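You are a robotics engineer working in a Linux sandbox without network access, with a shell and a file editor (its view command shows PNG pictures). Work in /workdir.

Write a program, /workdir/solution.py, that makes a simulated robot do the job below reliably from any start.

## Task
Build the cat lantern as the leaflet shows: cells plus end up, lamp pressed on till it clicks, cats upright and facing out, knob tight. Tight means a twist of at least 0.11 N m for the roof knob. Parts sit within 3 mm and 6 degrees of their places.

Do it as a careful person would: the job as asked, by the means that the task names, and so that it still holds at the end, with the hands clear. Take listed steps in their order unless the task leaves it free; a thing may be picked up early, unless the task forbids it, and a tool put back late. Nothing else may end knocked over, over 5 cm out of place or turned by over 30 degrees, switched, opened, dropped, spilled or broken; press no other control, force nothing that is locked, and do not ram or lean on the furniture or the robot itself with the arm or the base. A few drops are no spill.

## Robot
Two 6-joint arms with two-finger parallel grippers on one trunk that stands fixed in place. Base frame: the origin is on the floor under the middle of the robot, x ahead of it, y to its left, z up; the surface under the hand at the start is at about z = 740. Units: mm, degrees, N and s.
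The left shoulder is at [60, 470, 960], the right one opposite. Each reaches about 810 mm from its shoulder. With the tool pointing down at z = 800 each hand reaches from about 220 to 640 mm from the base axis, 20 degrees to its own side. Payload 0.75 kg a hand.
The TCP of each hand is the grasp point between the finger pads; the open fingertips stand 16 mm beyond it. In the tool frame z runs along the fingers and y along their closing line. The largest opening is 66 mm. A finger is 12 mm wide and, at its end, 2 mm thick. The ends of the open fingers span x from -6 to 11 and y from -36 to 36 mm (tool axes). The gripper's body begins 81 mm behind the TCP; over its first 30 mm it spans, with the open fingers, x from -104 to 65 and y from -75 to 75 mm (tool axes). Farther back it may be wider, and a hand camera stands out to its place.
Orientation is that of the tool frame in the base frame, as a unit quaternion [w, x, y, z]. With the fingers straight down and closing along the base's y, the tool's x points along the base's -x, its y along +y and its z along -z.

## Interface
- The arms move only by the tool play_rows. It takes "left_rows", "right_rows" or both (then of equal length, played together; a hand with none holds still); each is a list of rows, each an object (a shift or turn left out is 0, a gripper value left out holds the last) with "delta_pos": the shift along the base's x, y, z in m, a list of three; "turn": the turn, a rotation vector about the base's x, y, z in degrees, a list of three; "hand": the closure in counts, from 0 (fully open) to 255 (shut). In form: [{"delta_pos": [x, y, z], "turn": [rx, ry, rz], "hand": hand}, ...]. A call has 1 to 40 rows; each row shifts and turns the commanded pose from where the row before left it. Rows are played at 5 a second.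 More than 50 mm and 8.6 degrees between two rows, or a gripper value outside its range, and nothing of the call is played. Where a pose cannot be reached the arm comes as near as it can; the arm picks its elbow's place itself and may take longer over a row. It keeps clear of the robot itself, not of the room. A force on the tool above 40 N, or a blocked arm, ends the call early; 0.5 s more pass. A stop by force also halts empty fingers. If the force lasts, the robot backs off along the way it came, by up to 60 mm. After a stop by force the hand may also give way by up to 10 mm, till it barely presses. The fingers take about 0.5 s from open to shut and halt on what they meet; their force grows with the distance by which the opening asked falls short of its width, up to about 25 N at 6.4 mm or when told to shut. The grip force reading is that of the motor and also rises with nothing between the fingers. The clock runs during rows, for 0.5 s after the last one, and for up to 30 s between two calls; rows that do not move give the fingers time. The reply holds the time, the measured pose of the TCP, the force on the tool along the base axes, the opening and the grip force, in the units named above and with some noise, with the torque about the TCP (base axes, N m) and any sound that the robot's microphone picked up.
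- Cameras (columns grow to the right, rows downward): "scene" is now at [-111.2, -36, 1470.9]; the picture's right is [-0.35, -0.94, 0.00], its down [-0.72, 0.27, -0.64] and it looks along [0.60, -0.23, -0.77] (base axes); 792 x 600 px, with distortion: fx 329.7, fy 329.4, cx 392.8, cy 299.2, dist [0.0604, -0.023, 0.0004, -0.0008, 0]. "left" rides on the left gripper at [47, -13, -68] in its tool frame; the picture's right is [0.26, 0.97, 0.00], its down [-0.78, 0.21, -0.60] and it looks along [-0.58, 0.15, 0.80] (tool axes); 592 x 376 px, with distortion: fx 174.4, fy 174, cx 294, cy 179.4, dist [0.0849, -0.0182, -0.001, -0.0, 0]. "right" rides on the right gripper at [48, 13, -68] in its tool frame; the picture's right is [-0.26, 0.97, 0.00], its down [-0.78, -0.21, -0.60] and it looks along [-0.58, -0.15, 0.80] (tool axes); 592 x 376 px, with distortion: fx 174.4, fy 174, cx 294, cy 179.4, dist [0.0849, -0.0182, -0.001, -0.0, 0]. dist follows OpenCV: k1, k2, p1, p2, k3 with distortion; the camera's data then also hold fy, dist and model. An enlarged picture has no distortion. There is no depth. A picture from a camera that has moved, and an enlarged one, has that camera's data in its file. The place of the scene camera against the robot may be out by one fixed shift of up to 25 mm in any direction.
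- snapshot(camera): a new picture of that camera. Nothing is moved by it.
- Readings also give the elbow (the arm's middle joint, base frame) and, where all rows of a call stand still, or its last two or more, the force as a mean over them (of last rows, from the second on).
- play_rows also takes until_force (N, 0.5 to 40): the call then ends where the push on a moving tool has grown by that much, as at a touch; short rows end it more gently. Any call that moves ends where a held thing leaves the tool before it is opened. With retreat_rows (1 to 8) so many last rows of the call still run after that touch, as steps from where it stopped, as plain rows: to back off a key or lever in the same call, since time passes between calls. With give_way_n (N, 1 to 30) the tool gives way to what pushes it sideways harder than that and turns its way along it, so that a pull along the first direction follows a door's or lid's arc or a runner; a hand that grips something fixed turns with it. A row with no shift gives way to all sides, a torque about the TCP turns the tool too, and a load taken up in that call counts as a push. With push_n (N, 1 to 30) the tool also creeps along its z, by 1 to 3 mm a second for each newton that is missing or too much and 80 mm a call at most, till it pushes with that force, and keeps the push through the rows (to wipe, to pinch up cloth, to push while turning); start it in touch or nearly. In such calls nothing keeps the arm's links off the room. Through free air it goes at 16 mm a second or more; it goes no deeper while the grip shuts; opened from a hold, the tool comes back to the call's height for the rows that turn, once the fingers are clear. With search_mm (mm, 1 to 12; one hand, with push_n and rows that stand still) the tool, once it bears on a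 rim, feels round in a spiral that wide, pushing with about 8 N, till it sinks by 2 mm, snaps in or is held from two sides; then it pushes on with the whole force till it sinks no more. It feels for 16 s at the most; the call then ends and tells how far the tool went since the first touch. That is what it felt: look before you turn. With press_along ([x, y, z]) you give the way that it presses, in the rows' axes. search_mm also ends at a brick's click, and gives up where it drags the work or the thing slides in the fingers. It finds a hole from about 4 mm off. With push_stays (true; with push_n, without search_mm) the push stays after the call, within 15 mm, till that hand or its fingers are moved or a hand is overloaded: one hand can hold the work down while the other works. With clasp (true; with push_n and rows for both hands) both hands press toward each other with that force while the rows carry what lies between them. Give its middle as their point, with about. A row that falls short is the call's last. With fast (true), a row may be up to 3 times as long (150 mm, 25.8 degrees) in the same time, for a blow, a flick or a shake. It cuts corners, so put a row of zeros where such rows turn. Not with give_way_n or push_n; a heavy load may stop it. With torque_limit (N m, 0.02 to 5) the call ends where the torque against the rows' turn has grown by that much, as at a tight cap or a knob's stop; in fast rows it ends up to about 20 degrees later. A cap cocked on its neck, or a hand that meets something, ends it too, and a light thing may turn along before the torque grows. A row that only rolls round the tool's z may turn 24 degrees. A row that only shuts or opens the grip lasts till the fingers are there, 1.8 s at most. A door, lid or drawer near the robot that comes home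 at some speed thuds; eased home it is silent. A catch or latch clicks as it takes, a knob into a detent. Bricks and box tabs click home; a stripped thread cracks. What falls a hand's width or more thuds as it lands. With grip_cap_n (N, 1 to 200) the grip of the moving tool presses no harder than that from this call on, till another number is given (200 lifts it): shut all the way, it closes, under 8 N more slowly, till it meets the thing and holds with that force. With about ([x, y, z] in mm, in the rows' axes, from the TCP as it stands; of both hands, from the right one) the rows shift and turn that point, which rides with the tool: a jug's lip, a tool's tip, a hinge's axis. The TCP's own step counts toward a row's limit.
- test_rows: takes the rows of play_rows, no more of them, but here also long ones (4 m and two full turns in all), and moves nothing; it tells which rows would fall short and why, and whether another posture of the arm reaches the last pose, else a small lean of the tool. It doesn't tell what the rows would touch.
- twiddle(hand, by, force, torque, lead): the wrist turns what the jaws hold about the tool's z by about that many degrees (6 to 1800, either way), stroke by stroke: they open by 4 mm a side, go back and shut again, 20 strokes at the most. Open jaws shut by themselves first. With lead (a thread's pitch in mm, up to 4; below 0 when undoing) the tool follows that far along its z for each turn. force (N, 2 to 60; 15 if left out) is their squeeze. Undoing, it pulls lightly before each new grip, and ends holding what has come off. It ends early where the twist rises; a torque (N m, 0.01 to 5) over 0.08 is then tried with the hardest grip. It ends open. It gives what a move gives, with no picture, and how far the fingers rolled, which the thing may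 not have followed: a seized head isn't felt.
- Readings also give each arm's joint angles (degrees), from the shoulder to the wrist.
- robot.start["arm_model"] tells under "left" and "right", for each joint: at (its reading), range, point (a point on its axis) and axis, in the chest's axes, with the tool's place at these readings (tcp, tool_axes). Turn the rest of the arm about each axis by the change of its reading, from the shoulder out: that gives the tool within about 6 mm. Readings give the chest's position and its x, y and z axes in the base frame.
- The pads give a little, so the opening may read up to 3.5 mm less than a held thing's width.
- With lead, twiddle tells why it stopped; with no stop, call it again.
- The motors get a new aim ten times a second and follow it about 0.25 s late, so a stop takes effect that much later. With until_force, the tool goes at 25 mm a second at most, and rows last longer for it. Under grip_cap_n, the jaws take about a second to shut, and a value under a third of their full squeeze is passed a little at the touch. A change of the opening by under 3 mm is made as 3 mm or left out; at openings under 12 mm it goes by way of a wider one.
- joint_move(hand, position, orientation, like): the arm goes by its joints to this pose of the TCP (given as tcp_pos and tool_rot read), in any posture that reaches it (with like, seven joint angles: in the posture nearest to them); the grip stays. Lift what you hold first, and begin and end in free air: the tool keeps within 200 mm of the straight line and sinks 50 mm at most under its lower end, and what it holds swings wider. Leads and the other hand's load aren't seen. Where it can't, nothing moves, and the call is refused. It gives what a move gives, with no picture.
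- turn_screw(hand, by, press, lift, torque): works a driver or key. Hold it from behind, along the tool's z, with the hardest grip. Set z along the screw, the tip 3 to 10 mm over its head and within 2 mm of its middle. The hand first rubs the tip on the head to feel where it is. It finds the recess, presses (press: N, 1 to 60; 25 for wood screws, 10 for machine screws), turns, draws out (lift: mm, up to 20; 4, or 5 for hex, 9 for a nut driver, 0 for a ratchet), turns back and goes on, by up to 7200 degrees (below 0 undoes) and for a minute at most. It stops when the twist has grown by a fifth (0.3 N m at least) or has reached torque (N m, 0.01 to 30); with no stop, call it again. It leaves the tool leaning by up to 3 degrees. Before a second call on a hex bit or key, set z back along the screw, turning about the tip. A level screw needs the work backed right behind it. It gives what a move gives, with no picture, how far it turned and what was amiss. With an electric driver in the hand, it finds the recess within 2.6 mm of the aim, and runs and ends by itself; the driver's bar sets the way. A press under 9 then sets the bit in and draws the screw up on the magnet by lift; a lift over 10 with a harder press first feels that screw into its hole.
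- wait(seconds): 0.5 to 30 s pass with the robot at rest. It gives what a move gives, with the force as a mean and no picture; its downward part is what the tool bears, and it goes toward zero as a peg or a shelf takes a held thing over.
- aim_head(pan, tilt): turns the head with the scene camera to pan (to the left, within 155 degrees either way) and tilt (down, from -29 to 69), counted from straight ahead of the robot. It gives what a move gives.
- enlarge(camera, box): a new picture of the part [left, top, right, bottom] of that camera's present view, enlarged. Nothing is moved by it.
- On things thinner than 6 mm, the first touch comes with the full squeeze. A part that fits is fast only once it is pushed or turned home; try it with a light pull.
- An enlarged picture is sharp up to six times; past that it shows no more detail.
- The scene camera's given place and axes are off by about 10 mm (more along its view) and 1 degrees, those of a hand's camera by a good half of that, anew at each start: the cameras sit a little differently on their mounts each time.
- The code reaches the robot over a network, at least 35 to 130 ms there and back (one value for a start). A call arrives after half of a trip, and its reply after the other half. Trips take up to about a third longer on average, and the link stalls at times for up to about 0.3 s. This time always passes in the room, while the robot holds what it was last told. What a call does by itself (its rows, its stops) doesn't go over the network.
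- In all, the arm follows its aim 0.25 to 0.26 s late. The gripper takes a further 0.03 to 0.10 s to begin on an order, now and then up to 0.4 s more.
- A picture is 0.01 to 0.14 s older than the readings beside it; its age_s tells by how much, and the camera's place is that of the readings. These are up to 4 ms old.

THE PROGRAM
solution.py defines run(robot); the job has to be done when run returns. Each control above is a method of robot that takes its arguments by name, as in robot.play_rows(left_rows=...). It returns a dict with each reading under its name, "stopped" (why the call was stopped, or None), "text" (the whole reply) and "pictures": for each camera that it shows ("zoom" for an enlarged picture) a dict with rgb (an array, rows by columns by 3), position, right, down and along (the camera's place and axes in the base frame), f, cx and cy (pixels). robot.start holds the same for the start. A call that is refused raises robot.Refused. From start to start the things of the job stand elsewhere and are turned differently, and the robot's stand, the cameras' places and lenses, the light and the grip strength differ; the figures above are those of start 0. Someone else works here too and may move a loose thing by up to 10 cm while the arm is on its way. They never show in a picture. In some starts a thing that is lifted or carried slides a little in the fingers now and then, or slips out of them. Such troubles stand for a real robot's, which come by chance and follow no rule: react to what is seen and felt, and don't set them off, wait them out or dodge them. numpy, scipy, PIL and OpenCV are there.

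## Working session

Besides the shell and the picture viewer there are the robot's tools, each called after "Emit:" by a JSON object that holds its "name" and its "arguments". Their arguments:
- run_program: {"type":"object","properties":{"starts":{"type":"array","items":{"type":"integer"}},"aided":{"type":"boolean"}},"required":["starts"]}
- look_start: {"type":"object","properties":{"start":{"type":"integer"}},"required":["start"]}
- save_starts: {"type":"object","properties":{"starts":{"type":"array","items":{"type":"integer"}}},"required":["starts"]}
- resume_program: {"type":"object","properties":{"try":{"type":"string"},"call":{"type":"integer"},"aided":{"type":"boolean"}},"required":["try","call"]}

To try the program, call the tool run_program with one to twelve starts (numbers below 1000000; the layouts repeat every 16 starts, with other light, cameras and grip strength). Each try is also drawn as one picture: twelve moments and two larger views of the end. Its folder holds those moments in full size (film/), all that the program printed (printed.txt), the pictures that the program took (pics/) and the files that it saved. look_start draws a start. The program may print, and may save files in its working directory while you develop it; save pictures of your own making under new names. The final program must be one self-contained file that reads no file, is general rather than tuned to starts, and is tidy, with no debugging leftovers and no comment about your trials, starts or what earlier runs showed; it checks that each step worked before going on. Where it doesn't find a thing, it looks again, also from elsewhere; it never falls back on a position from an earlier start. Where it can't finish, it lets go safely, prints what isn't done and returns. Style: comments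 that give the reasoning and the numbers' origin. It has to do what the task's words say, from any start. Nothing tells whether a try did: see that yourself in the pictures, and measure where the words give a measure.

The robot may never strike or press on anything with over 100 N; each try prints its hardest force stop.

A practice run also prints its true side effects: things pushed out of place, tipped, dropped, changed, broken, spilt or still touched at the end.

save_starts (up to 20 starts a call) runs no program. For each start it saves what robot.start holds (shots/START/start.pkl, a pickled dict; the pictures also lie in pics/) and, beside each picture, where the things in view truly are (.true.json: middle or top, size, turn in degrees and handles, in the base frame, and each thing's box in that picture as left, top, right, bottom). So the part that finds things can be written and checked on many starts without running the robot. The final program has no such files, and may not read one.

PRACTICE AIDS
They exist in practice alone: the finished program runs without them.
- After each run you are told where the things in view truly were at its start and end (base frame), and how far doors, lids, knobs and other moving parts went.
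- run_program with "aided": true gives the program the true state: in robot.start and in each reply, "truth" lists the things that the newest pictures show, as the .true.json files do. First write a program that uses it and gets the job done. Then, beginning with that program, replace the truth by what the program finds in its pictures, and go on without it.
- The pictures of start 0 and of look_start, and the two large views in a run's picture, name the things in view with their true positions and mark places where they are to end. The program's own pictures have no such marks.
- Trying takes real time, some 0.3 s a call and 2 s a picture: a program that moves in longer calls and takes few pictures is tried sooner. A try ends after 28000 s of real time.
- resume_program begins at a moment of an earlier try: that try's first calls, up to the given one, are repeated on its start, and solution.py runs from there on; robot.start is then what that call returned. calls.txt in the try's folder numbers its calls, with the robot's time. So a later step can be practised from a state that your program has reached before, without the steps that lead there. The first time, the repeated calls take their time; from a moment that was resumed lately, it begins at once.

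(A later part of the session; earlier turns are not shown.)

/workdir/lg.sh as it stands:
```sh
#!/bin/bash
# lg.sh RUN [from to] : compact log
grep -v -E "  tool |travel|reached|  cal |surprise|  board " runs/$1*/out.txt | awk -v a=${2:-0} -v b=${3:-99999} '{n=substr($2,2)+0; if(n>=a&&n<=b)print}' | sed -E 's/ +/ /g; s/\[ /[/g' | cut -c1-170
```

```bash
cd /workdir && cat src/70_building.py
```

```text
# ---------------------------------------------------------------- building

class Lost(Trouble):
    """A part is not where it was thought to be."""

    def __init__(self, part):
        super().__init__(f'the {part.kind.name} is not where it was')
        self.part = part


def doubt_in_hand(part, shift, angle):
    """A held part's covariance.  Between the pads it can slide, and swing about their closing line."""
    J = transfer(pose(-PINCH) @ part.T)
    return J @ spread((shift, 0.6, shift), (0.8, angle, 2)) @ J.T


def guided(seat, bearers, height):
    """A seat, shifted and turned as far as its guides stand off their own seats at a height over it."""
    if not bearers:
        return seat
    meant = np.concatenate([around([*b.seat[:2, 3], seat[2, 3] + height], (3, 3, 0)) for b in bearers])
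    found = np.concatenate([carry(b.T @ inv(b.seat), points) for b, points in zip(bearers, meant.reshape(-1, 8, 3))])
    a, b = ((points - points.mean(0)) @ [1, 1j, 0] for points in (meant, found))
    yaw = np.angle((b * a.conj()).sum()) / RAD
    return pose(found.mean(0) * [1, 1, 0]) @ at(yaw=yaw) @ pose(-meant.mean(0) * [1, 1, 0]) @ seat


def nearest_turn(part, seat):
    """The seat, turned as the part's shape allows to where the part is."""
    return min(seat @ part.kind.turns, key=lambda T: norm(T[:3, 0] - part.T[:3, 0]))


def sits(part, seat):
    """Whether a part is at its seat, within the task's 3 mm and 6 degrees."""
    kind, seat = part.kind, nearest_turn(part, seat)
    miss = change_of(seat, part.T)
    heights = (carry(part.T, part.points) - carry(seat, part.points))[:, 2] - kind.proud / 2
    # A cell shows little of its ends, so its height is measured less well.
    return (norm(miss[:2]) < 2.5 and norm(miss[3:5]) < 5 and (abs(miss[5]) < 6 or kind.folds == 24)
            and np.abs(heights).max() < 3 + kind.proud / 2 + (kind is CELLS))


class Builder:
    """Takes the parts one by one to their seats, and checks each move by sight and touch."""

    def __init__(self, robot):
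        self.bench = Bench(robot)
        self.undone = [kind.name for kind, seats in STEPS for _ in seats] + ['tightening the knob']

    def holder(self, part):
        """The arm whose fingers still hold a part.  The pads give by up to 3.5 mm, on the thin panels by 1.2."""
        return next((arm for arm in self.bench.arms
                     if part.parent is arm.tool and arm.width > max(part.width - 5, 0.8)), None)

    def check_held(self, part):
        if self.holder(part) is None:
            raise Lost(part)

    def measure_held(self, arm, part, bearers=(), focus=None):
        self.check_held(part)
        guesses = [(part.T, doubt_in_hand(part, *doubt)) for doubt in ((0.7, 0.8), (2, 4), (5, 14))]
        if not self.bench.measure(arm, part, guesses, bearers, focus):
            raise Trouble(f'the {part.kind.name} cannot be made out in the hand')

    def take(self, arm, part, grip, width, most=200):
        """With the open hand BACK mm from a part: measures it, reaches for it and shuts the fingers.

        Returns the part's pose in the tool's frame.
        """
        cov = part.cov
        for last in (False, False, True):
            # A post can spin in its round holder.
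            spun = [(part.T @ at(yaw=yaw), 4 * cov) for yaw in (30, 60, -30) if part.kind is POSTS]
            if not self.bench.measure(arm, part, [(part.T, cov), (part.T, 9 * cov), *spun]):
                raise Lost(part)
            miss = change_of(arm.tool.T, part.place() @ grip @ at(z=-BACK))
            if norm(miss[:3]) > 20 or norm(miss[3:]) > 15:
                raise Trouble(f'the {part.kind.name} has moved')
            if last or norm(miss[:2]) < 2.5 and norm(miss[3:]) < 4:
                break
            arm.slide(part.place() @ grip @ at(z=-BACK))
        goal = part.place() @ grip
        arm.slide(goal @ at(z=-14), 8)
        ahead = np.zeros(3)
        for slack in (1.4, 1.4, 1.7, 2, 2.5, 3):
            stopped = arm.slide(goal @ pose(ahead), 8, free=False)['stopped']
            miss = change_of(goal, arm.tool.T)
            #dbg dbg('  reached',ahead,miss,arm.force)
            if stopped or norm(miss[:3]) < slack:
                break
            # About half of a miss is chance.  The rest is made up for, but by too little to press hard.
            ahead = np.clip(ahead - miss[:3] / 2, -4, 4)
        if norm(miss[:3]) < 3:
            arm.grip(0, most)
            #dbg dbg('gripped',part.kind.name,arm.width,change_of(goal,arm.tool.T),arm.force)
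            if max(width - 4, 0.8) < arm.width < width + 1.5:
                # The pads centre the part and square it to themselves.
                return inv(nudged(grip, miss * [1, 0, 1, 0, 1, 0]))
            arm.grip(opened(width))
        arm.slide(goal @ at(z=-BACK), free=False)
        raise Trouble(f'the fingers did not get hold of the {part.kind.name}')

    def come_near(self, arm, T, width):
        """Brings an arm's open hand BACK mm from a tool pose, with the other arm out of the way."""
        self.bench.rest(self.bench.other(arm))
        arm.grip(opened(width))
        self.bench.travel(arm, arm.joints(T @ at(z=-BACK)))

    def pick(self, part, arm, grip, width):
        self.come_near(arm, part.T @ grip, width)
        part.cov = doubt_at(part, (2, 2, 0.7), (1.5, 1.5, 3))
        held = self.take(arm, part, grip, width)
        rise = headroom(part.kind, part.T, self.bench.room([part]))
        part.parent, part.T, part.width, part.astray = arm.tool, held, width, True
        arm.slide(shifted(arm.tool.T, Z * rise), 7)
        self.check_held(part)

    def let_go(self, arm, part):
        arm.grip(opened(part.width))
        part.attach(None)
        arm.slide(arm.tool.T @ at(z=-BACK), 8, free=False)

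    def hand_over(self, giver, part, meeting, grip, width):
        bench, taker = self.bench, self.bench.other(giver)
        bench.rest(taker)
        bench.travel(giver, giver.joints(meeting))
        self.measure_held(giver, part)
        taker.grip(opened(width))
        bench.travel(taker, taker.joints(part.place() @ grip @ at(z=-BACK)))
        part.cov = doubt_at(part, 1.5, 0.7)
        held = self.take(taker, part, grip, width)
        giver.grip(opened(part.width))
        part.parent, part.T, part.width = taker.tool, held, width
        giver.slide(giver.tool.T @ at(z=-BACK - 20), 10)
        self.measure_held(taker, part)
        bench.rest(giver)

    def set_down(self, arm, part, spot):
        """Stands a held part on the board, pressing lightly so that it surely bears there."""
        self.bench.travel(arm, arm.joints(shifted(spot, Z * 25) @ inv(part.T)))
        self.measure_held(arm, part)
        arm.slide(shifted(spot, Z * 5) @ inv(part.T), 6)
        arm.slide(shifted(spot, -Z) @ inv(part.T), 2, free=False, push=1)
        #dbg dbg('SET DOWN',part.kind.name,change_of(spot,part.place()),arm.force)
        self.let_go(arm, part)
        part.T = at(*part.T[:2, 3], 0, bearing(part.T[:3, 0]))

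    def guides(self, kind, seat):
        """The seated parts that guide a part to this seat."""
        found = [p for p in self.bench.parts if p.kind is kind.bearer and norm((p.seat - seat)[:2, 3]) < kind.shape.radius]
        for part in found:
            part.cov = spread(0.3, (0.8, 0.8, 1)) if part.kind is POSTS else spread((1, 1, 0.5), (0.5, 0.5, 1))
        return found

    def lower(self, arm, part, seat, drop):
        """Brings a held part over its seat and lets it down, feeling and looking whether it goes in."""
        bench, kind, ahead = self.bench, part.kind, np.zeros(3)

        def aim(height):
            return shifted(guided(seat, self.guides(kind, seat), height), Z * height)

        def reached():
            return (part.place() - seat)[2, 3]

        def sink(height, pace, push=0):
            """Goes toward a height over the seat; returns the height that the part has reached."""
            free = min(height, reached()) > kind.entry + 2
            arm.slide(shifted(aim(height), ahead * (height < kind.entry + 2)) @ inv(part.T), pace, free, push)
            self.check_held(part)
            #dbg dbg('  down',height,push,(part.place()-aim(height))[:3,3],arm.force)
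            return reached()

        def in_line(slack):
            """Looks at the part's lower end, and tells whether it is within slack mm of its way down."""
            lowest = carry(part.place(), part.points[part.points[:, 2] < 8])
            self.measure_held(arm, part, self.guides(kind, seat), np.r_[lowest, around(carry(seat, Z * kind.entry), 16)])
            miss = change_of(aim(reached()), part.place())
            #dbg dbg('  line',miss,reached())
            return norm(miss[:2]) < slack and norm(miss[3:]) < 4

        def goes_in():
            """Each move strays by half a millimetre, so a few light pushes also feel round for the way in."""
            if sink(kind.caught + 0.5, 2) < kind.caught:
                return True
            ahead[:2] = np.clip(ahead[:2] + (aim(kind.caught) - part.place())[:2, 3] / 2, -2, 2)
            return any(sink(kind.caught + 1.5 - push, 2, push) < kind.caught for push in (2, 3, 4))

        rise = max(headroom(kind, seat, bench.room()), kind.entry + 8) + 6
        bench.travel(arm, arm.joints(aim(rise) @ inv(part.T)))
        self.measure_held(arm, part, self.guides(kind, seat))
        touches = 0
        for _ in range(7):
            # The thread takes the knob at a touch, and it would then lift the roof; so it is only shifted.
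            hooked = touches * (kind is KNOBS)
            sink(kind.caught if hooked else kind.entry + 5, 6)
            if hooked or in_line(2.5):
                if goes_in() and in_line(1.8 + hooked / 3 if kind is KNOBS else 3) and reached() < kind.caught + 1.5:
                    break
                #dbg dbg('BLOCKED',kind.name)
                touches += 1
                bench.follow_board()
        else:
            sink(rise, 6)
            raise Trouble(f'the {kind.name} does not go into its seat')
        bottom = kind.proud + drop
        for height in np.linspace(kind.caught, bottom, int((kind.caught - bottom) / 18) + 2)[1:]:
            if sink(height, 4) > height + 6:
                return
        for push in () if drop else (2, 5):
            if sink(bottom - 1, 2, push) < bottom + 1:
                return

    def check_seated(self, arm, part, seat, height):
        """Measures a part that was let go: first as if it sat right, this high over its seat, then as if it did not."""
        self.bench.follow_board()
        guide = guided(seat, self.guides(part.kind, seat), 0)
        guesses = [(shifted(guide, Z * (height + rise - 1)), spread((shift, shift, rise), angle))
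                   for shift, rise, angle in ((0.6, 1, 1), (2, 8, 5))]
        if not self.bench.measure(arm, part, guesses):
            raise Lost(part)
        #dbg dbg('SEATED',part.kind.name,change_of(seat,part.T))
        if not sits(part, seat):
            raise Trouble(f'the {part.kind.name} does not sit right')

    def bring(self, part, ways):
        """Takes a held part to its seat, or to a spot on the way; by the other hand where that is better."""
        bench, kind = self.bench, part.kind
        for more in (1, 0, 0, 0):
            self.check_held(part)
            arm, grip = self.holder(part), inv(part.T)
            direct, (_, k, d) = best_of(place_efforts(arm, bench.room(), kind, ways.seat, grip[None], part.width))
            relayed, stop = best_of(ways.relay(arm, grip[None], part.width))
            passing = ways.meeting(arm, grip, part.width, more) if min(direct, relayed) > PASSING else (np.inf,)
            #dbg dbg('bring',arm.side,direct,kind.drops[d],relayed,passing[0])
            if passing[0] < min(direct, relayed):
                self.hand_over(arm, part, *passing[1:])
            elif relayed < direct:
                return self.set_down(arm, part, ways.spots[stop[0]] @ kind.turns[stop[2]])
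            elif np.isfinite(direct):
                seat = ways.seat @ kind.turns[k]
                self.lower(arm, part, seat, kind.drops[d])
                if kind is KNOBS:
                    # It hangs loosely on the stud's end till the thread has taken it.
                    self.turn_knob(arm, part.place()[:3, 3], -1)
                self.let_go(arm, part)
                return self.check_seated(arm, part, seat, kind.proud)
            else:
                break
        raise Trouble(f'no hand can bring the {kind.name} to its place')

    def clicked(self):
        return any(word in sound for arm in self.bench.arms for sound in arm.sounds for word in ('snap', 'click'))

    def snap_lamp(self, lamp, seat):
        """Presses ever harder on the lamp's disc, with a fingertip on each side of its boss, till it clicks."""
        bench = self.bench
        # The disc is 8 mm thick, and the tips stand 16 mm beyond the TCP.
        turns = np.array([pointing(azimuth, tilt, roll - azimuth) for tilt in (0, 2, 4, 7, 11)
                          for azimuth in range(0, 360, 30 if tilt else 360) for roll in range(0, 360, 15)])
        poses = pose(carry(lamp.T, Z * 8) - turns @ [PINCH[0], 0, 16], turns)
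        costs = np.array([effort(arm, bench.room([lamp]), poses, 16, [(0, 0, True), (0, BACK, True)]) for arm in bench.arms])
        cost, (a, k) = best_of(costs + angle_between(turns[..., 2], -Z) / 2)
        if np.isinf(cost):
            raise Trouble('no hand reaches the lamp from above')
        arm, before = bench.arms[a], lamp.T
        #dbg dbg('UPON',arm.side,cost,angle_between(poses[k,:3,2],-Z))
        self.come_near(arm, poses[k], 16)
        if not bench.measure(arm, lamp, [(lamp.T, spread((0.7, 0.7, 1.5), 1))]):
            raise Lost(lamp)
        touch = shifted(poses[k], (lamp.T - before)[:3, 3])
        arm.slide(touch @ at(z=-14), 8)
        arm.slide(touch, 4, free=False)
        # Push fits take up to 45 N.
        for force in range(16, 49, 4):
            stopped = arm.follow([arm.joints(touch @ at(z=1))] * 4, False, force)['stopped']
            #dbg dbg('  press',force,change_of(touch,arm.tool.T)[:3],arm.force,arm.sounds)
            if stopped or self.clicked():
                break
        arm.slide(touch @ at(z=-BACK), 8, free=False)
        self.check_seated(arm, lamp, seat, 0)
        if not self.clicked() and (force < 36 or (lamp.T - seat)[2, 3] > LAMPS.proud / 2):
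            raise Trouble('the lamp does not click home')

    def turn_knob(self, arm, axis, way):
        """Turns the held knob by one stroke, pushing lightly; returns whether it has met the roof."""
        path = stroke(arm, axis, arm.tool.T, way)
        stopped = len(path) and arm.follow(path, False, 3, torque_limit=0.1 if way < 0 else 0.5)['stopped']
        #dbg dbg('STROKE',arm.side,len(path)*8,axis,arm.q,arm.twist,arm.force,stopped and stopped[:20])
        return bool(stopped) or arm.twist > 0.1

    def wring_knob(self, arm, axis):
        """Turns the held knob on by single degrees, pressing the roof into the frame; returns whether it is tight."""
        twists = []
        for q in arm.joints(screwed(arm.tool.T, axis, -np.arange(25))):
            arm.send([arm.command_for(q, push=5)])
            twists.append(arm.twist)
            #dbg dbg('  twist',arm.twist,arm.tool.T[:3,3],arm.force)
            # The wrist's friction adds about 0.06 N m to a reading and its noise 0.03, so a mean of
            # 0.22 over three readings is safely over the 0.11 that is asked.
            if sum(twists[-3:]) > 3 * 0.22:
                return True
        return False

    def tighten_knob(self, knob):
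        """Screws the knob down, stroke by stroke: some six turns.  The last degrees get a grip of their own."""
        bench, way, down, knob.width = self.bench, -1, False, KNOBS.widths[0]
        for _ in range(45):
            knob.T, knob.cov = at(*knob.T[:3, 3]), spread((0.7, 0.7, 1), 1)
            try:
                arm, grip = best_stroke(bench, knob, way, down)
                self.come_near(arm, knob.T @ grip, knob.width)
                # At 12 N the pads slip on the knob at under 0.2 N m, which spares the thread.
                held = self.take(arm, knob, grip, knob.width, 200 if down or way > 0 else 12)
                axis, height = (arm.tool.T @ held)[:3, 3], (knob.T - knob.seat)[2, 3]
                #dbg dbg('KNOB',height,angle_between(knob.T[:3,2],Z),'lean',angle_between(arm.tool.T[:3,2],-Z),down)
                tight = down and self.wring_knob(arm, axis)
                down = not down and (self.turn_knob(arm, axis, way) or height < 0.7) and way < 0
                self.let_go(arm, knob)
                # If it is tight but high, it or the roof is askew, and it is backed off by a stroke.
                way = 1 if tight else -1
                if tight:
                    self.check_seated(arm, knob, knob.seat, 0)
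                    if (knob.T - knob.seat)[2, 3] < 2:
                        return
            except Trouble:
                #dbg dbg('TROUBLE knob',traceback.format_exc()[-120:])
                self.shun()
        raise Trouble('the knob does not get tight')

    def shun(self):
        """Has the arms keep away from the postures in which they last worked."""
        for arm in self.bench.arms:
            if arm.goal is not None and norm(arm.goal - self.bench.rest_joints(arm)) > 0:
                arm.shunned.append(arm.goal)

    def recover(self, trouble):
        """Readies another try, in other postures.  Returns a part that has slipped or been moved, if any."""
        #dbg dbg('TROUBLE',trouble)
        bench = self.bench
        self.shun()
        for part in bench.parts:
            if not self.holder(part) and (part.parent or isinstance(trouble, Lost) and part is trouble.part):
                part.attach(None)
                bench.parts.remove(part)
                return part
        return None

    def advance(self, ordered):
        """Takes a part a stage nearer to the first of these seats; returns whether it is there and fast."""
        bench, kind, seat = self.bench, ordered[0].kind, ordered[0].seat
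        astray = [p for p in bench.parts if p.kind is kind and p.astray]
        for part in astray:
            if part.parent is None and sits(part, seat):
                if kind is LAMPS and not self.clicked():
                    self.snap_lamp(part, seat)
                part.seat, part.astray = nearest_turn(part, seat), False
                return True
        ways = Ways(bench, kind, seat, bench.room(astray), parking(bench, kind) if kind.stands else [])
        part = next((p for p in astray if p.parent), None)
        if part is None:
            part, *how = choose(bench, [ways] + ordered[1:])
            #dbg dbg('CHOSE',kind.name,part.middle(),how[0].side,'tilt',angle_between(how[1][:3,2],-Z),carry(how[1],PINCH))
            self.pick(part, *how)
        self.bring(part, ways)
        return False

    def fill(self, ordered):
        """Puts a part in the first of these seats.  What has slipped or been moved is sought anew."""
        kind, lost, reason = ordered[0].kind, None, None
        #dbg mark(self.bench)
        for _ in range(12):
            try:
                if lost:
                    fallen_in = Part(kind, shifted(ordered[0].seat, Z * kind.proud))
                    self.bench.search([kind], [lost, fallen_in])[0].astray, lost = True, None
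                if self.advance(ordered):
                    return
            except Trouble as trouble:
                lost, reason = self.recover(trouble) or lost, trouble
        raise reason or Trouble(f'a {kind.name} does not get to its seat')

    def survey(self):
        bench = self.bench
        bench.find_board()
        for arm in bench.arms:
            bench.calibrate(arm)
            bench.rest(arm)
        bench.search([CELLS, CELLS, CELLS, LAMPS, DIFFUSERS, ROOFS, KNOBS])

    def build(self):
        bench = self.bench
        self.survey()
        for kind, seats in STEPS:
            #dbg seats=[s for s in seats if kind not in SKIP and not any(p.seat is not None and p.kind is kind and norm((p.seat-s)[:3,3])<1 for p in bench.parts)]
            #dbg if not seats: continue
            ordered = in_order(bench, kind, seats)
            while ordered:
                self.fill(ordered)
                ordered.pop(0)
                self.undone.remove(kind.name)
                for arm in bench.arms:
                    arm.shunned.clear()
        self.tighten_knob(next(part for part in bench.parts if part.kind is KNOBS))

    def withdraw(self):
        """Sets down what is still held, on a free spot if that can be reached, and clears the hands."""
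        bench = self.bench
        for arm in bench.arms:
            for part in [p for p in bench.parts if self.holder(p) is arm]:
                spots = np.array([spot @ at(yaw=yaw) for spot in parking(bench, part.kind) for yaw in range(0, 360, 15)]).reshape(-1, 4, 4)
                cost, k = best_of(effort(arm, bench.room(), spots @ inv(part.T), part.width, letting_down(25, 0)))
                with suppress(Trouble):
                    if np.isfinite(cost):
                        self.set_down(arm, part, spots[k])
                if part.parent:
                    self.let_go(arm, part)
        for arm in bench.arms:
            with suppress(Trouble):
                bench.rest(arm)


def run(robot):
    builder = Builder(robot)
    try:
        builder.build()
        print('The lantern is built.')
    except (Trouble, robot.Refused) as trouble:
        #dbg dbg('GAVE UP',trouble)
        print(f'Stopped: {trouble}.  Not done:', ', '.join(builder.undone))
    builder.withdraw()
```

View /workdir/pics/end.png

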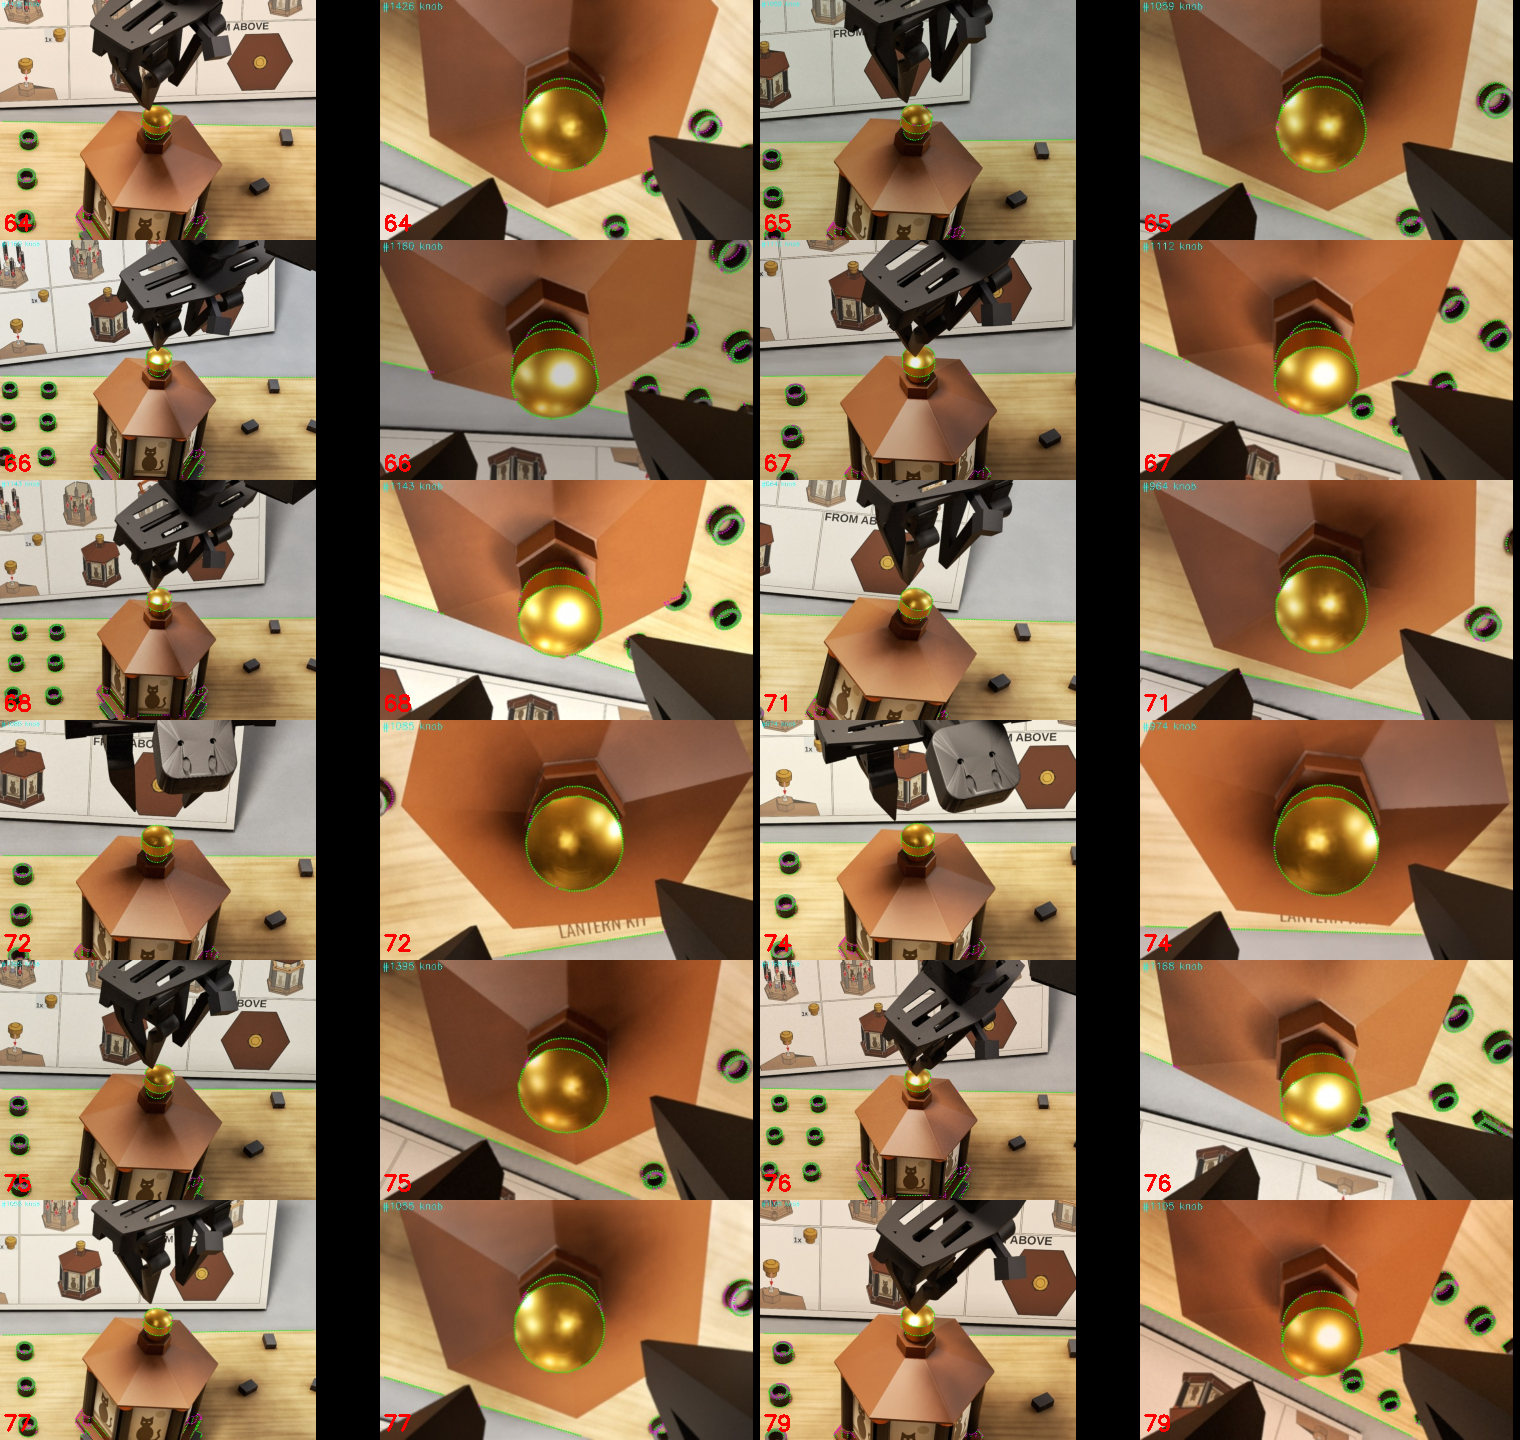

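```bash
cd /workdir && ./lg.sh 020_start64 310 470 | head -120
```

```text
 545.5 #310 measure post [(0.74, 139), (0.62, 488), (0.85, 237)] [0.68 0.63] [0.09 -0.08 0.1 0.01 -0.05 -0.8 ]
 545.5 #310 line [0.65 0.23 0. 0.07 -0.09 -0.83] 18.20
 549.4 #311 down 8.40 0 [0.27 0.23 -0.72] [1.5 -1.1 -2.6]
 549.4 #315 measure post [(0.67, 123), (0.63, 473), (0.91, 256)] [0.7 0.66] [0.03 -0.02 0.14 0.09 0.01 -0.1 ]
 549.4 #315 line [-0.11 -0.14 0. 0.08 -0.05 -0.09] 7.74
 552.7 #316 down 0.00 0 [-0.14 -0.1 0.25] [-4. 6.6 -3.2]
 554.2 #317 down -1 2 [-0.06 -0.36 1.27] [-0.9 1.6 -2.9]
 557.9 #323 measure post [(0.67, 210), (0.74, 451)] [0.7 0.65] [0.01 -0.16 -0.38 -0.27 -0.04 0.19]
 557.9 #323 SEATED post [0.01 -0.16 -0.38 -0.27 -0.04 0.19]
 557.9 #323 mem 272
 557.9 #323 CHOSE post [47.2 172.1 46.45] left tilt 30.00 [0. 0. 74.]
 565.9 #328 measure post [(0.77, 170), (0.68, 466)] [0.6 0.56 0.53 0.61] [-0.02 0.27 0.49 0.29 -0.37 72. ]
 565.9 #328 TROUBLE the post has moved
 565.9 #328 CHOSE post [102.2 122.1 46.45] left tilt 30.00 [0. 0. 74.]
 573.5 #333 measure post [(0.86, 118), (0.65, 473)] [0.66 0.6 ] [0.03 0.6 0.1 0.52 0.03 0.77]
 579.9 #336 gripped post 15.50 [-2.16 1. -0.54 -0.11 -0.36 -0.01] [3.9 -4. -0.2]
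 581.9 #337 bring left 1.07 0 inf inf
 584.9 #341 measure post [(0.54, 140), (0.66, 557)] [0.64 0.59] [-0.13 -1.12 -0.17 -0.51 -0.41 -1.12]
 587.8 #342 down 17 0 [-0.07 -0.7 0.62] [-0.3 0. -1.9]
 587.8 #346 measure post [(0.46, 132), (0.62, 554), (0.62, 320)] [0.61 0.56] [-0.03 0.01 0.08 0.16 -0.04 0.02]
 587.8 #346 line [0.9 -0.08 0. 0.1 -0.3 0.04] 17.73
 591.7 #347 down 8.40 0 [-0.38 -0.44 1.96] [-4.2 5.2 -1.4]
 593.3 #348 down 7.40 2 [0.04 0.75 -1.53] [0.9 0.3 -2.3]
 593.3 #352 measure post [(0.44, 117), (0.64, 479), (0.7, 233)] [0.64 0.59] [-0.27 -0.38 0.02 -0.2 0.16 0.15]
 593.3 #352 line [-0.72 -0.62 0. -0.38 0.26 0.11] 6.39
 596.6 #353 down 0.00 0 [-0.16 -0.3 0.72] [-4.9 6.2 -2.1]
 598.0 #354 down -1 2 [0.18 -0.39 1.35] [-3.1 5.5 -1.5]
 601.7 #360 measure post [(0.45, 112), (0.64, 371)] [0.58 0.54] [-0.05 -0.04 -0.11 0.21 0.01 -0.05]
 601.7 #360 SEATED post [-0.05 -0.04 -0.11 0.21 0.01 -0.05]
 601.7 #360 mem 272
 601.7 #360 CHOSE post [47.04 172.14 46.94] left tilt 30.00 [0. 0. 74.]
 609.1 #365 measure post [(0.71, 220), (0.68, 469)] [0.65 0.6 ] [-0.05 -0.02 0.1 0.01 -0.14 0.46]
 615.4 #368 gripped post 15.50 [-0.89 0.95 -0.51 0.04 -0.32 -0.35] [6.6 -4.1 1.3]
 617.4 #369 bring left 1.03 0 inf inf
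 622.3 #373 measure post [(0.37, 46), (0.47, 480)] [0.45 0.41 0.41] [-1.38 -0.56 -0.19 -0.76 0.37 1.81]
 625.4 #374 down 17 0 [-0.12 -0.07 -0.3 ] [0.6 -2.1 -1. ]
 625.4 #378 measure post [(0.21, 33), (0.48, 477), (0.6, 257)] [0.5 0.46 0.46] [0.04 0.21 0.47 0.02 -0.51 -0.5 ]
 625.4 #378 line [0.02 -0.08 0. -0.05 -0.48 -0.52] 17.23
 629.5 #379 down 8.40 0 [0.46 -1.84 3.93] [-5.2 9.8 -0.4]
 631.3 #380 down 7.40 2 [1.36 -2.98 5.19] [0. -1.1 -0.8]
 633.6 #381 down 6.40 3 [1.49 -3.45 6.17] [3.5 -6.4 -0.4]
 635.8 #382 down 5.40 4 [1.34 -3.22 7.19] [4.6 -9.4 2.5]
 635.8 #382 BLOCKED post
 637.8 #384 down 17 0 [-1.11 -0.58 0.38] [-0.2 1.2 -1.6]
 637.8 #388 measure post [(0.24, 38), (0.47, 478), (0.61, 256)] [0.5 0.45 0.45] [0.22 0.29 -0.03 0.25 -0.15 0.23]
 637.8 #388 line [-0.72 -0.49 0. 0.02 -0.16 0.22] 16.96
 641.9 #389 down 8.40 0 [-0.59 -0.2 3.8 ] [1.6 -3.1 0.8]
 643.7 #390 down 7.40 2 [0.34 -1.36 4.9 ] [1.3 -2.6 0.5]
 645.9 #391 down 6.40 3 [-0.17 -1.44 5.58] [-5.5 9.5 0.5]
 648.1 #392 down 5.40 4 [-0.03 -1.72 6.59] [-4. 5.8 -0.2]
 648.1 #392 BLOCKED post
 649.9 #394 down 17 0 [-1.13 1.05 1.75] [-5.1 11.2 -2.4]
 649.9 #398 measure post [(0.41, 46), (0.48, 472), (0.62, 260)] [0.52 0.47 0.47] [-0.48 0.55 0.05 0.39 0.25 0.7 ]
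 649.9 #398 line [-2.1 0.63 0. 0.21 0.33 0.79] 19.10
 654.0 #399 down 8.40 0 [-0.88 -0.32 3.73] [-0.5 -0.5 1.3]
 656.0 #400 down 7.40 2 [0.18 -0.51 5.05] [-1.5 3.2 0. ]
 658.2 #401 down 6.40 3 [0.47 -1.18 6.04] [-3.6 7.3 -1.1]
 660.4 #402 down 5.40 4 [0.54 -1.32 7.27] [-1.4 2.8 0.6]
 660.4 #402 BLOCKED post
 662.2 #404 down 17 0 [-0.07 0.99 -1.81] [1. -2.7 -3.3]
 662.2 #408 measure post [(0.29, 35), (0.49, 470), (0.62, 267)] [0.51 0.47 0.48] [-0.01 0.09 0.04 0.03 0.01 0.05]
 662.2 #408 line [-0.73 0.69 0. 0.03 0.08 0.13] 15.09
 665.9 #409 down 8.40 0 [-0.67 0.03 3.88] [-5.1 9.8 -1.5]
 668.0 #410 down 7.40 2 [1.35 -0.22 5.04] [2.4 -5. 0.5]
 670.2 #411 down 6.40 3 [1.5 -1.24 6.03] [4.5 -7. 0. ]
 672.5 #412 down 5.40 4 [1.16 -0.69 6.83] [-4.6 6. 1.6]
 672.5 #412 BLOCKED post
 674.2 #414 down 17 0 [-0.72 2.2 -2.44] [2.1 -4.6 -1.6]
 674.2 #418 measure post [(0.25, 36), (0.5, 469), (0.62, 265)] [0.52 0.47 0.48] [0.55 -0.23 -0.17 -0.11 -0.28 -0.18]
 674.2 #418 line [-0.49 1.17 0. 0. 0.02 0.12] 14.42
 678.0 #419 down 8.40 0 [0.31 0.84 3.6 ] [1.2 -2.6 0.3]
 679.8 #420 down 7.40 2 [0.06 0.22 4.66] [-0.6 -0.2 0.4]
 681.6 #421 down 6.40 3 [0.95 -1.53 5.95] [1. -1.7 0. ]
 683.8 #422 down 5.40 4 [0.93 -1.41 7.01] [-4.2 6.5 0.6]
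 683.8 #422 BLOCKED post
 685.8 #424 down 17 0 [-1.39 1.55 -2.92] [1.1 -2.8 -3.4]
 685.8 #428 measure post [(0.25, 44), (0.5, 476), (0.65, 262)] [0.54 0.49 0.48] [-0.44 0.15 0.14 0.13 0.44 0.04]
 685.8 #428 line [-2.37 1.12 0. 0.09 0.79 0.16] 14.34
 688.8 #429 down 17 0 [-0.32 0.72 -0.25] [1.9 -2.2 -3. ]
 688.8 #433 measure post [(0.3, 30), (0.49, 473), (0.61, 260)] [0.52 0.48 0.48] [0. 0.04 -0.01 -0.01 -0.18 -0.11]
 688.8 #433 line [-0.78 0.8 0. -0.04 -0.38 -0.04] 16.64
 692.8 #434 down 8.40 0 [1.23 -0.69 3.79] [-1.8 3.4 -2.2]
 694.6 #435 down 7.40 2 [1.01 -0.21 4.86] [-0.7 -0.3 -0.1]
 696.4 #436 down 6.40 3 [1.28 -1.23 5.75] [6.7 -13. 2.6]
 698.7 #437 down 5.40 4 [1.16 -1.13 6.77] [0.8 0.1 -0.2]
 698.7 #437 BLOCKED post
 701.0 #439 down 26.00 0 [0.21 -1.28 2.8 ] [6.9 -14.8 0.8]
 701.0 #439 TROUBLE the post does not go into its seat
 701.0 #439 bring left 5.02 0 inf inf
 703.0 #443 measure post [(0.34, 35), (0.47, 469)] [0.47 0.39 0.4 ] [0.37 -0.3 -0.17 -0.19 -0.05 0.19]
 706.1 #444 down 17 0 [0.27 -1.61 3.95] [1.9 -3.5 -0.6]
 706.1 #448 measure post [(0.25, 32), (0.49, 477), (0.64, 250)] [0.53 0.47 0.47] [-0.11 0.2 0.28 0.12 -0.1 -0.72]
 706.1 #448 line [0.05 -0.48 0. -0.12 -0.28 -0.82] 20.86
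 710.6 #449 down 8.40 0 [0.07 -0.89 4.22] [0.5 -2.2 -0.8]
 712.4 #450 down 7.40 2 [0.33 -0.76 5.06] [-2. 0.7 0.9]
 714.6 #451 down 6.40 3 [-0.27 -0.04 6.01] [-2.9 7. 0. ]
 716.9 #452 down 5.40 4 [-0.27 -1.01 7.03] [-3.8 5.9 0.5]
 716.9 #452 BLOCKED post
 718.6 #454 down 17 0 [-1.85 1.81 -4.37] [1.2 -3.3 -4.5]
 718.6 #458 measure post [(0.28, 39), (0.48, 471), (0.64, 257)] [0.52 0.47 0.44] [0.23 0.04 -0.1 0.04 -0.2 0.18]
 718.6 #458 line [-2.18 0.77 0. -0.02 0.16 0.24] 12.41
 722.1 #459 down 8.40 0 [-0.41 -1.9 3.72] [-0.7 -0.5 -1.5]
 724.0 #460 down 7.40 2 [-0.51 -1.64 4.77] [-0.2 -1.3 -0.7]
 726.2 #461 down 6.40 3 [-0.54 -1.43 5.73] [-1.1 2.6 -0.6]
 728.5 #462 down 5.40 4 [-0.69 -1.47 6.73] [5.4 -8.9 1.7]
 728.5 #462 BLOCKED post
 730.2 #464 down 17 0 [-1.49 2.38 -2.95] [-2.8 5.1 -3.3]
 730.2 #468 measure post [(0.25, 44), (0.49, 474), (0.62, 260)] [0.52 0.46 0.46] [-0.33 0.19 0.08 0.12 0.22 0.61]
 730.2 #468 line [-2.62 0.98 0. 0.12 0.56 0.76] 14.32
 733.3 #469 down 17 0 [-0.06 -1.39 4.25] [4.5 -11.1 0.2]
```

```bash
cd /workdir && ./lg.sh 020_start64 579 860 | grep -v -E " down | line |BLOCKED" | awk '!/measure post .*\), .*\), .*\)\]/' | head -90; ls runs/020_start64 | grep -E "^o0(32|36|37|58|59|60|76|77|78)"
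```

```text
 861.0 #579 TROUBLE the post does not go into its seat
 861.0 #579 bring left 13.04 0 inf 11.01
 864.9 #583 measure post [(0.44, 277), (0.52, 482)] [0.5 0.44 0.45] [-0.41 -0.14 -0.43 0.16 1.04 -1.48]
 872.1 #588 measure post [(0.35, 278), (0.67, 520)] [0.54 0.49 0.47 0.58 0.56] [0.13 1.67 -0.13 0.12 -0.25 66.31]
 872.1 #588 TROUBLE the post has moved
 872.1 #588 bring left 13.09 0 inf 11.28
 882.5 #593 measure post [(0.77, 388), (0.64, 477)] [0.67 0.62] [-1.01 -1.37 -0.18 -0.14 0.06 7.68]
 889.5 #598 measure post [(0.71, 390), (0.71, 447)] [0.7 0.66] [-1.47 0.02 1.46 0.19 0.58 -1.85]
 895.6 #601 gripped post 15.40 [0.19 0.07 0.53 -0.16 -0.1 -0.15] [1.2 2.2 0.6]
 899.2 #606 measure post [(0.62, 398), (0.68, 482)] [0.62 0.53] [0.2 -0.24 0.79 -0.07 -0.28 -1.75]
 905.3 #607 bring right 4.67 0 inf inf
 914.2 #611 measure post [(0.6, 107), (0.6, 485)] [0.58 0.53 0.53] [0.11 0.03 -0.05 -0.03 -0.12 1.51]
 996.0 #682 TROUBLE the post does not go into its seat
 996.0 #682 bring right 6.55 0 inf 7.44
1006.8 #687 measure post [(0.64, 268), (0.54, 481)] [0.54 0.5 0.5 ] [-0.23 0.54 0.39 0.44 0.29 0.23]
1090.9 #758 TROUBLE the post does not go into its seat
1090.9 #758 bring right 9.19 0 inf 7.49
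1095.6 #762 measure post [(0.49, 355), (0.63, 487)] [0.58 0.53 0.53] [0.25 -0.35 0.55 -1.48 -0.55 -0.65]
1102.5 #767 measure post [(0.54, 334), (0.68, 488)] [0.56 0.52 0.27 0.4 0.58] [0.24 -0.05 -0.65 -0.07 0.07 -23.3 ]
1102.5 #767 TROUBLE the post has moved
1102.5 #767 bring right inf 0 inf 7.61
1112.8 #772 measure post [(0.85, 359), (0.71, 495)] [0.71 0.65] [-0.27 0.04 0.71 0. -0.18 -0.32]
1119.4 #777 measure post [(0.84, 358), (0.82, 462)] [0.66 0.7 ] [0.01 -0.07 0.63 0.1 -0.05 -0.21]
1127.2 #781 gripped post 15.50 [0.28 -0.23 -0.19 0.26 0.02 -0.01] [5.8 -4.3 0.3]
1131.1 #786 measure post [(0.84, 364), (0.68, 487)] [0.66 0.61] [-0.33 0.03 0.54 -0.15 -0.17 -0.15]
1136.9 #787 bring left 1.13 0 inf inf
1141.8 #791 measure post [(0.64, 88), (0.7, 481)] [0.67 0.61] [-0.06 -0.02 0.19 -0.01 -0.18 -0.01]
1157.3 #809 measure post [(0.66, 67), (0.87, 426)] [0.82] [-0.33 0.47 -0. 0.03 -0.13 -0.9 ]
1157.3 #809 SEATED post [-0.33 0.47 -0. 0.03 -0.13 -0.9 ]
1157.3 #809 mem 272
1157.3 #809 CHOSE post [47.2 122.1 46.45] left tilt 15.00 [0. 0. 74.]
1164.9 #814 measure post [(0.74, 224), (0.59, 506)] [0.61 0.56] [0.33 0.45 0.16 0.05 -0.27 0.08]
1171.1 #817 gripped post 15.50 [0.75 -0.33 -0.21 0.15 -0.19 0.04] [-5.3 5.2 -0.3]
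1173.2 #818 bring left 0.29 0 inf inf
1177.6 #822 measure post [(0.57, 137), (0.59, 531)] [0.57 0.5 0.5 ] [0.96 1.24 0.8 0.92 -0.75 0.7 ]
1207.1 #852 measure post [(0.55, 156), (0.62, 497)] [0.58 0.54] [-0.64 -0.13 -0.04 0.02 0.05 -0.12]
1207.1 #852 SEATED post [-0.64 -0.13 -0.04 0.02 0.05 -0.12]
1207.1 #852 mem 272
1207.1 #852 CHOSE post [-7.8 122.1 46.45] right tilt 15.00 [0. -0. 50.]
1221.5 #858 measure post [(0.85, 151), (0.85, 504)] [0.83] [0.64 -0.87 0.46 -0.71 -0.4 0.3 ]
o0323_97.jpg
o0323_98.jpg
o0328_100.jpg
o0328_99.jpg
o0360_111.jpg
o0360_112.jpg
o0365_113.jpg
o0365_114.jpg
o0373_115.jpg
o0373_116.jpg
o0378_117.jpg
o0378_118.jpg
o0378_119.jpg
o0583_184.jpg
o0583_185.jpg
o0588_186.jpg
o0588_187.jpg
o0593_188.jpg
o0593_189.jpg
o0598_190.jpg
o0598_191.jpg
o0606_192.jpg
o0606_193.jpg
o0762_240.jpg
o0762_241.jpg
o0767_242.jpg
o0767_243.jpg
o0772_244.jpg
o0772_245.jpg
o0777_246.jpg
o0777_247.jpg
o0786_248.jpg
o0786_249.jpg
```

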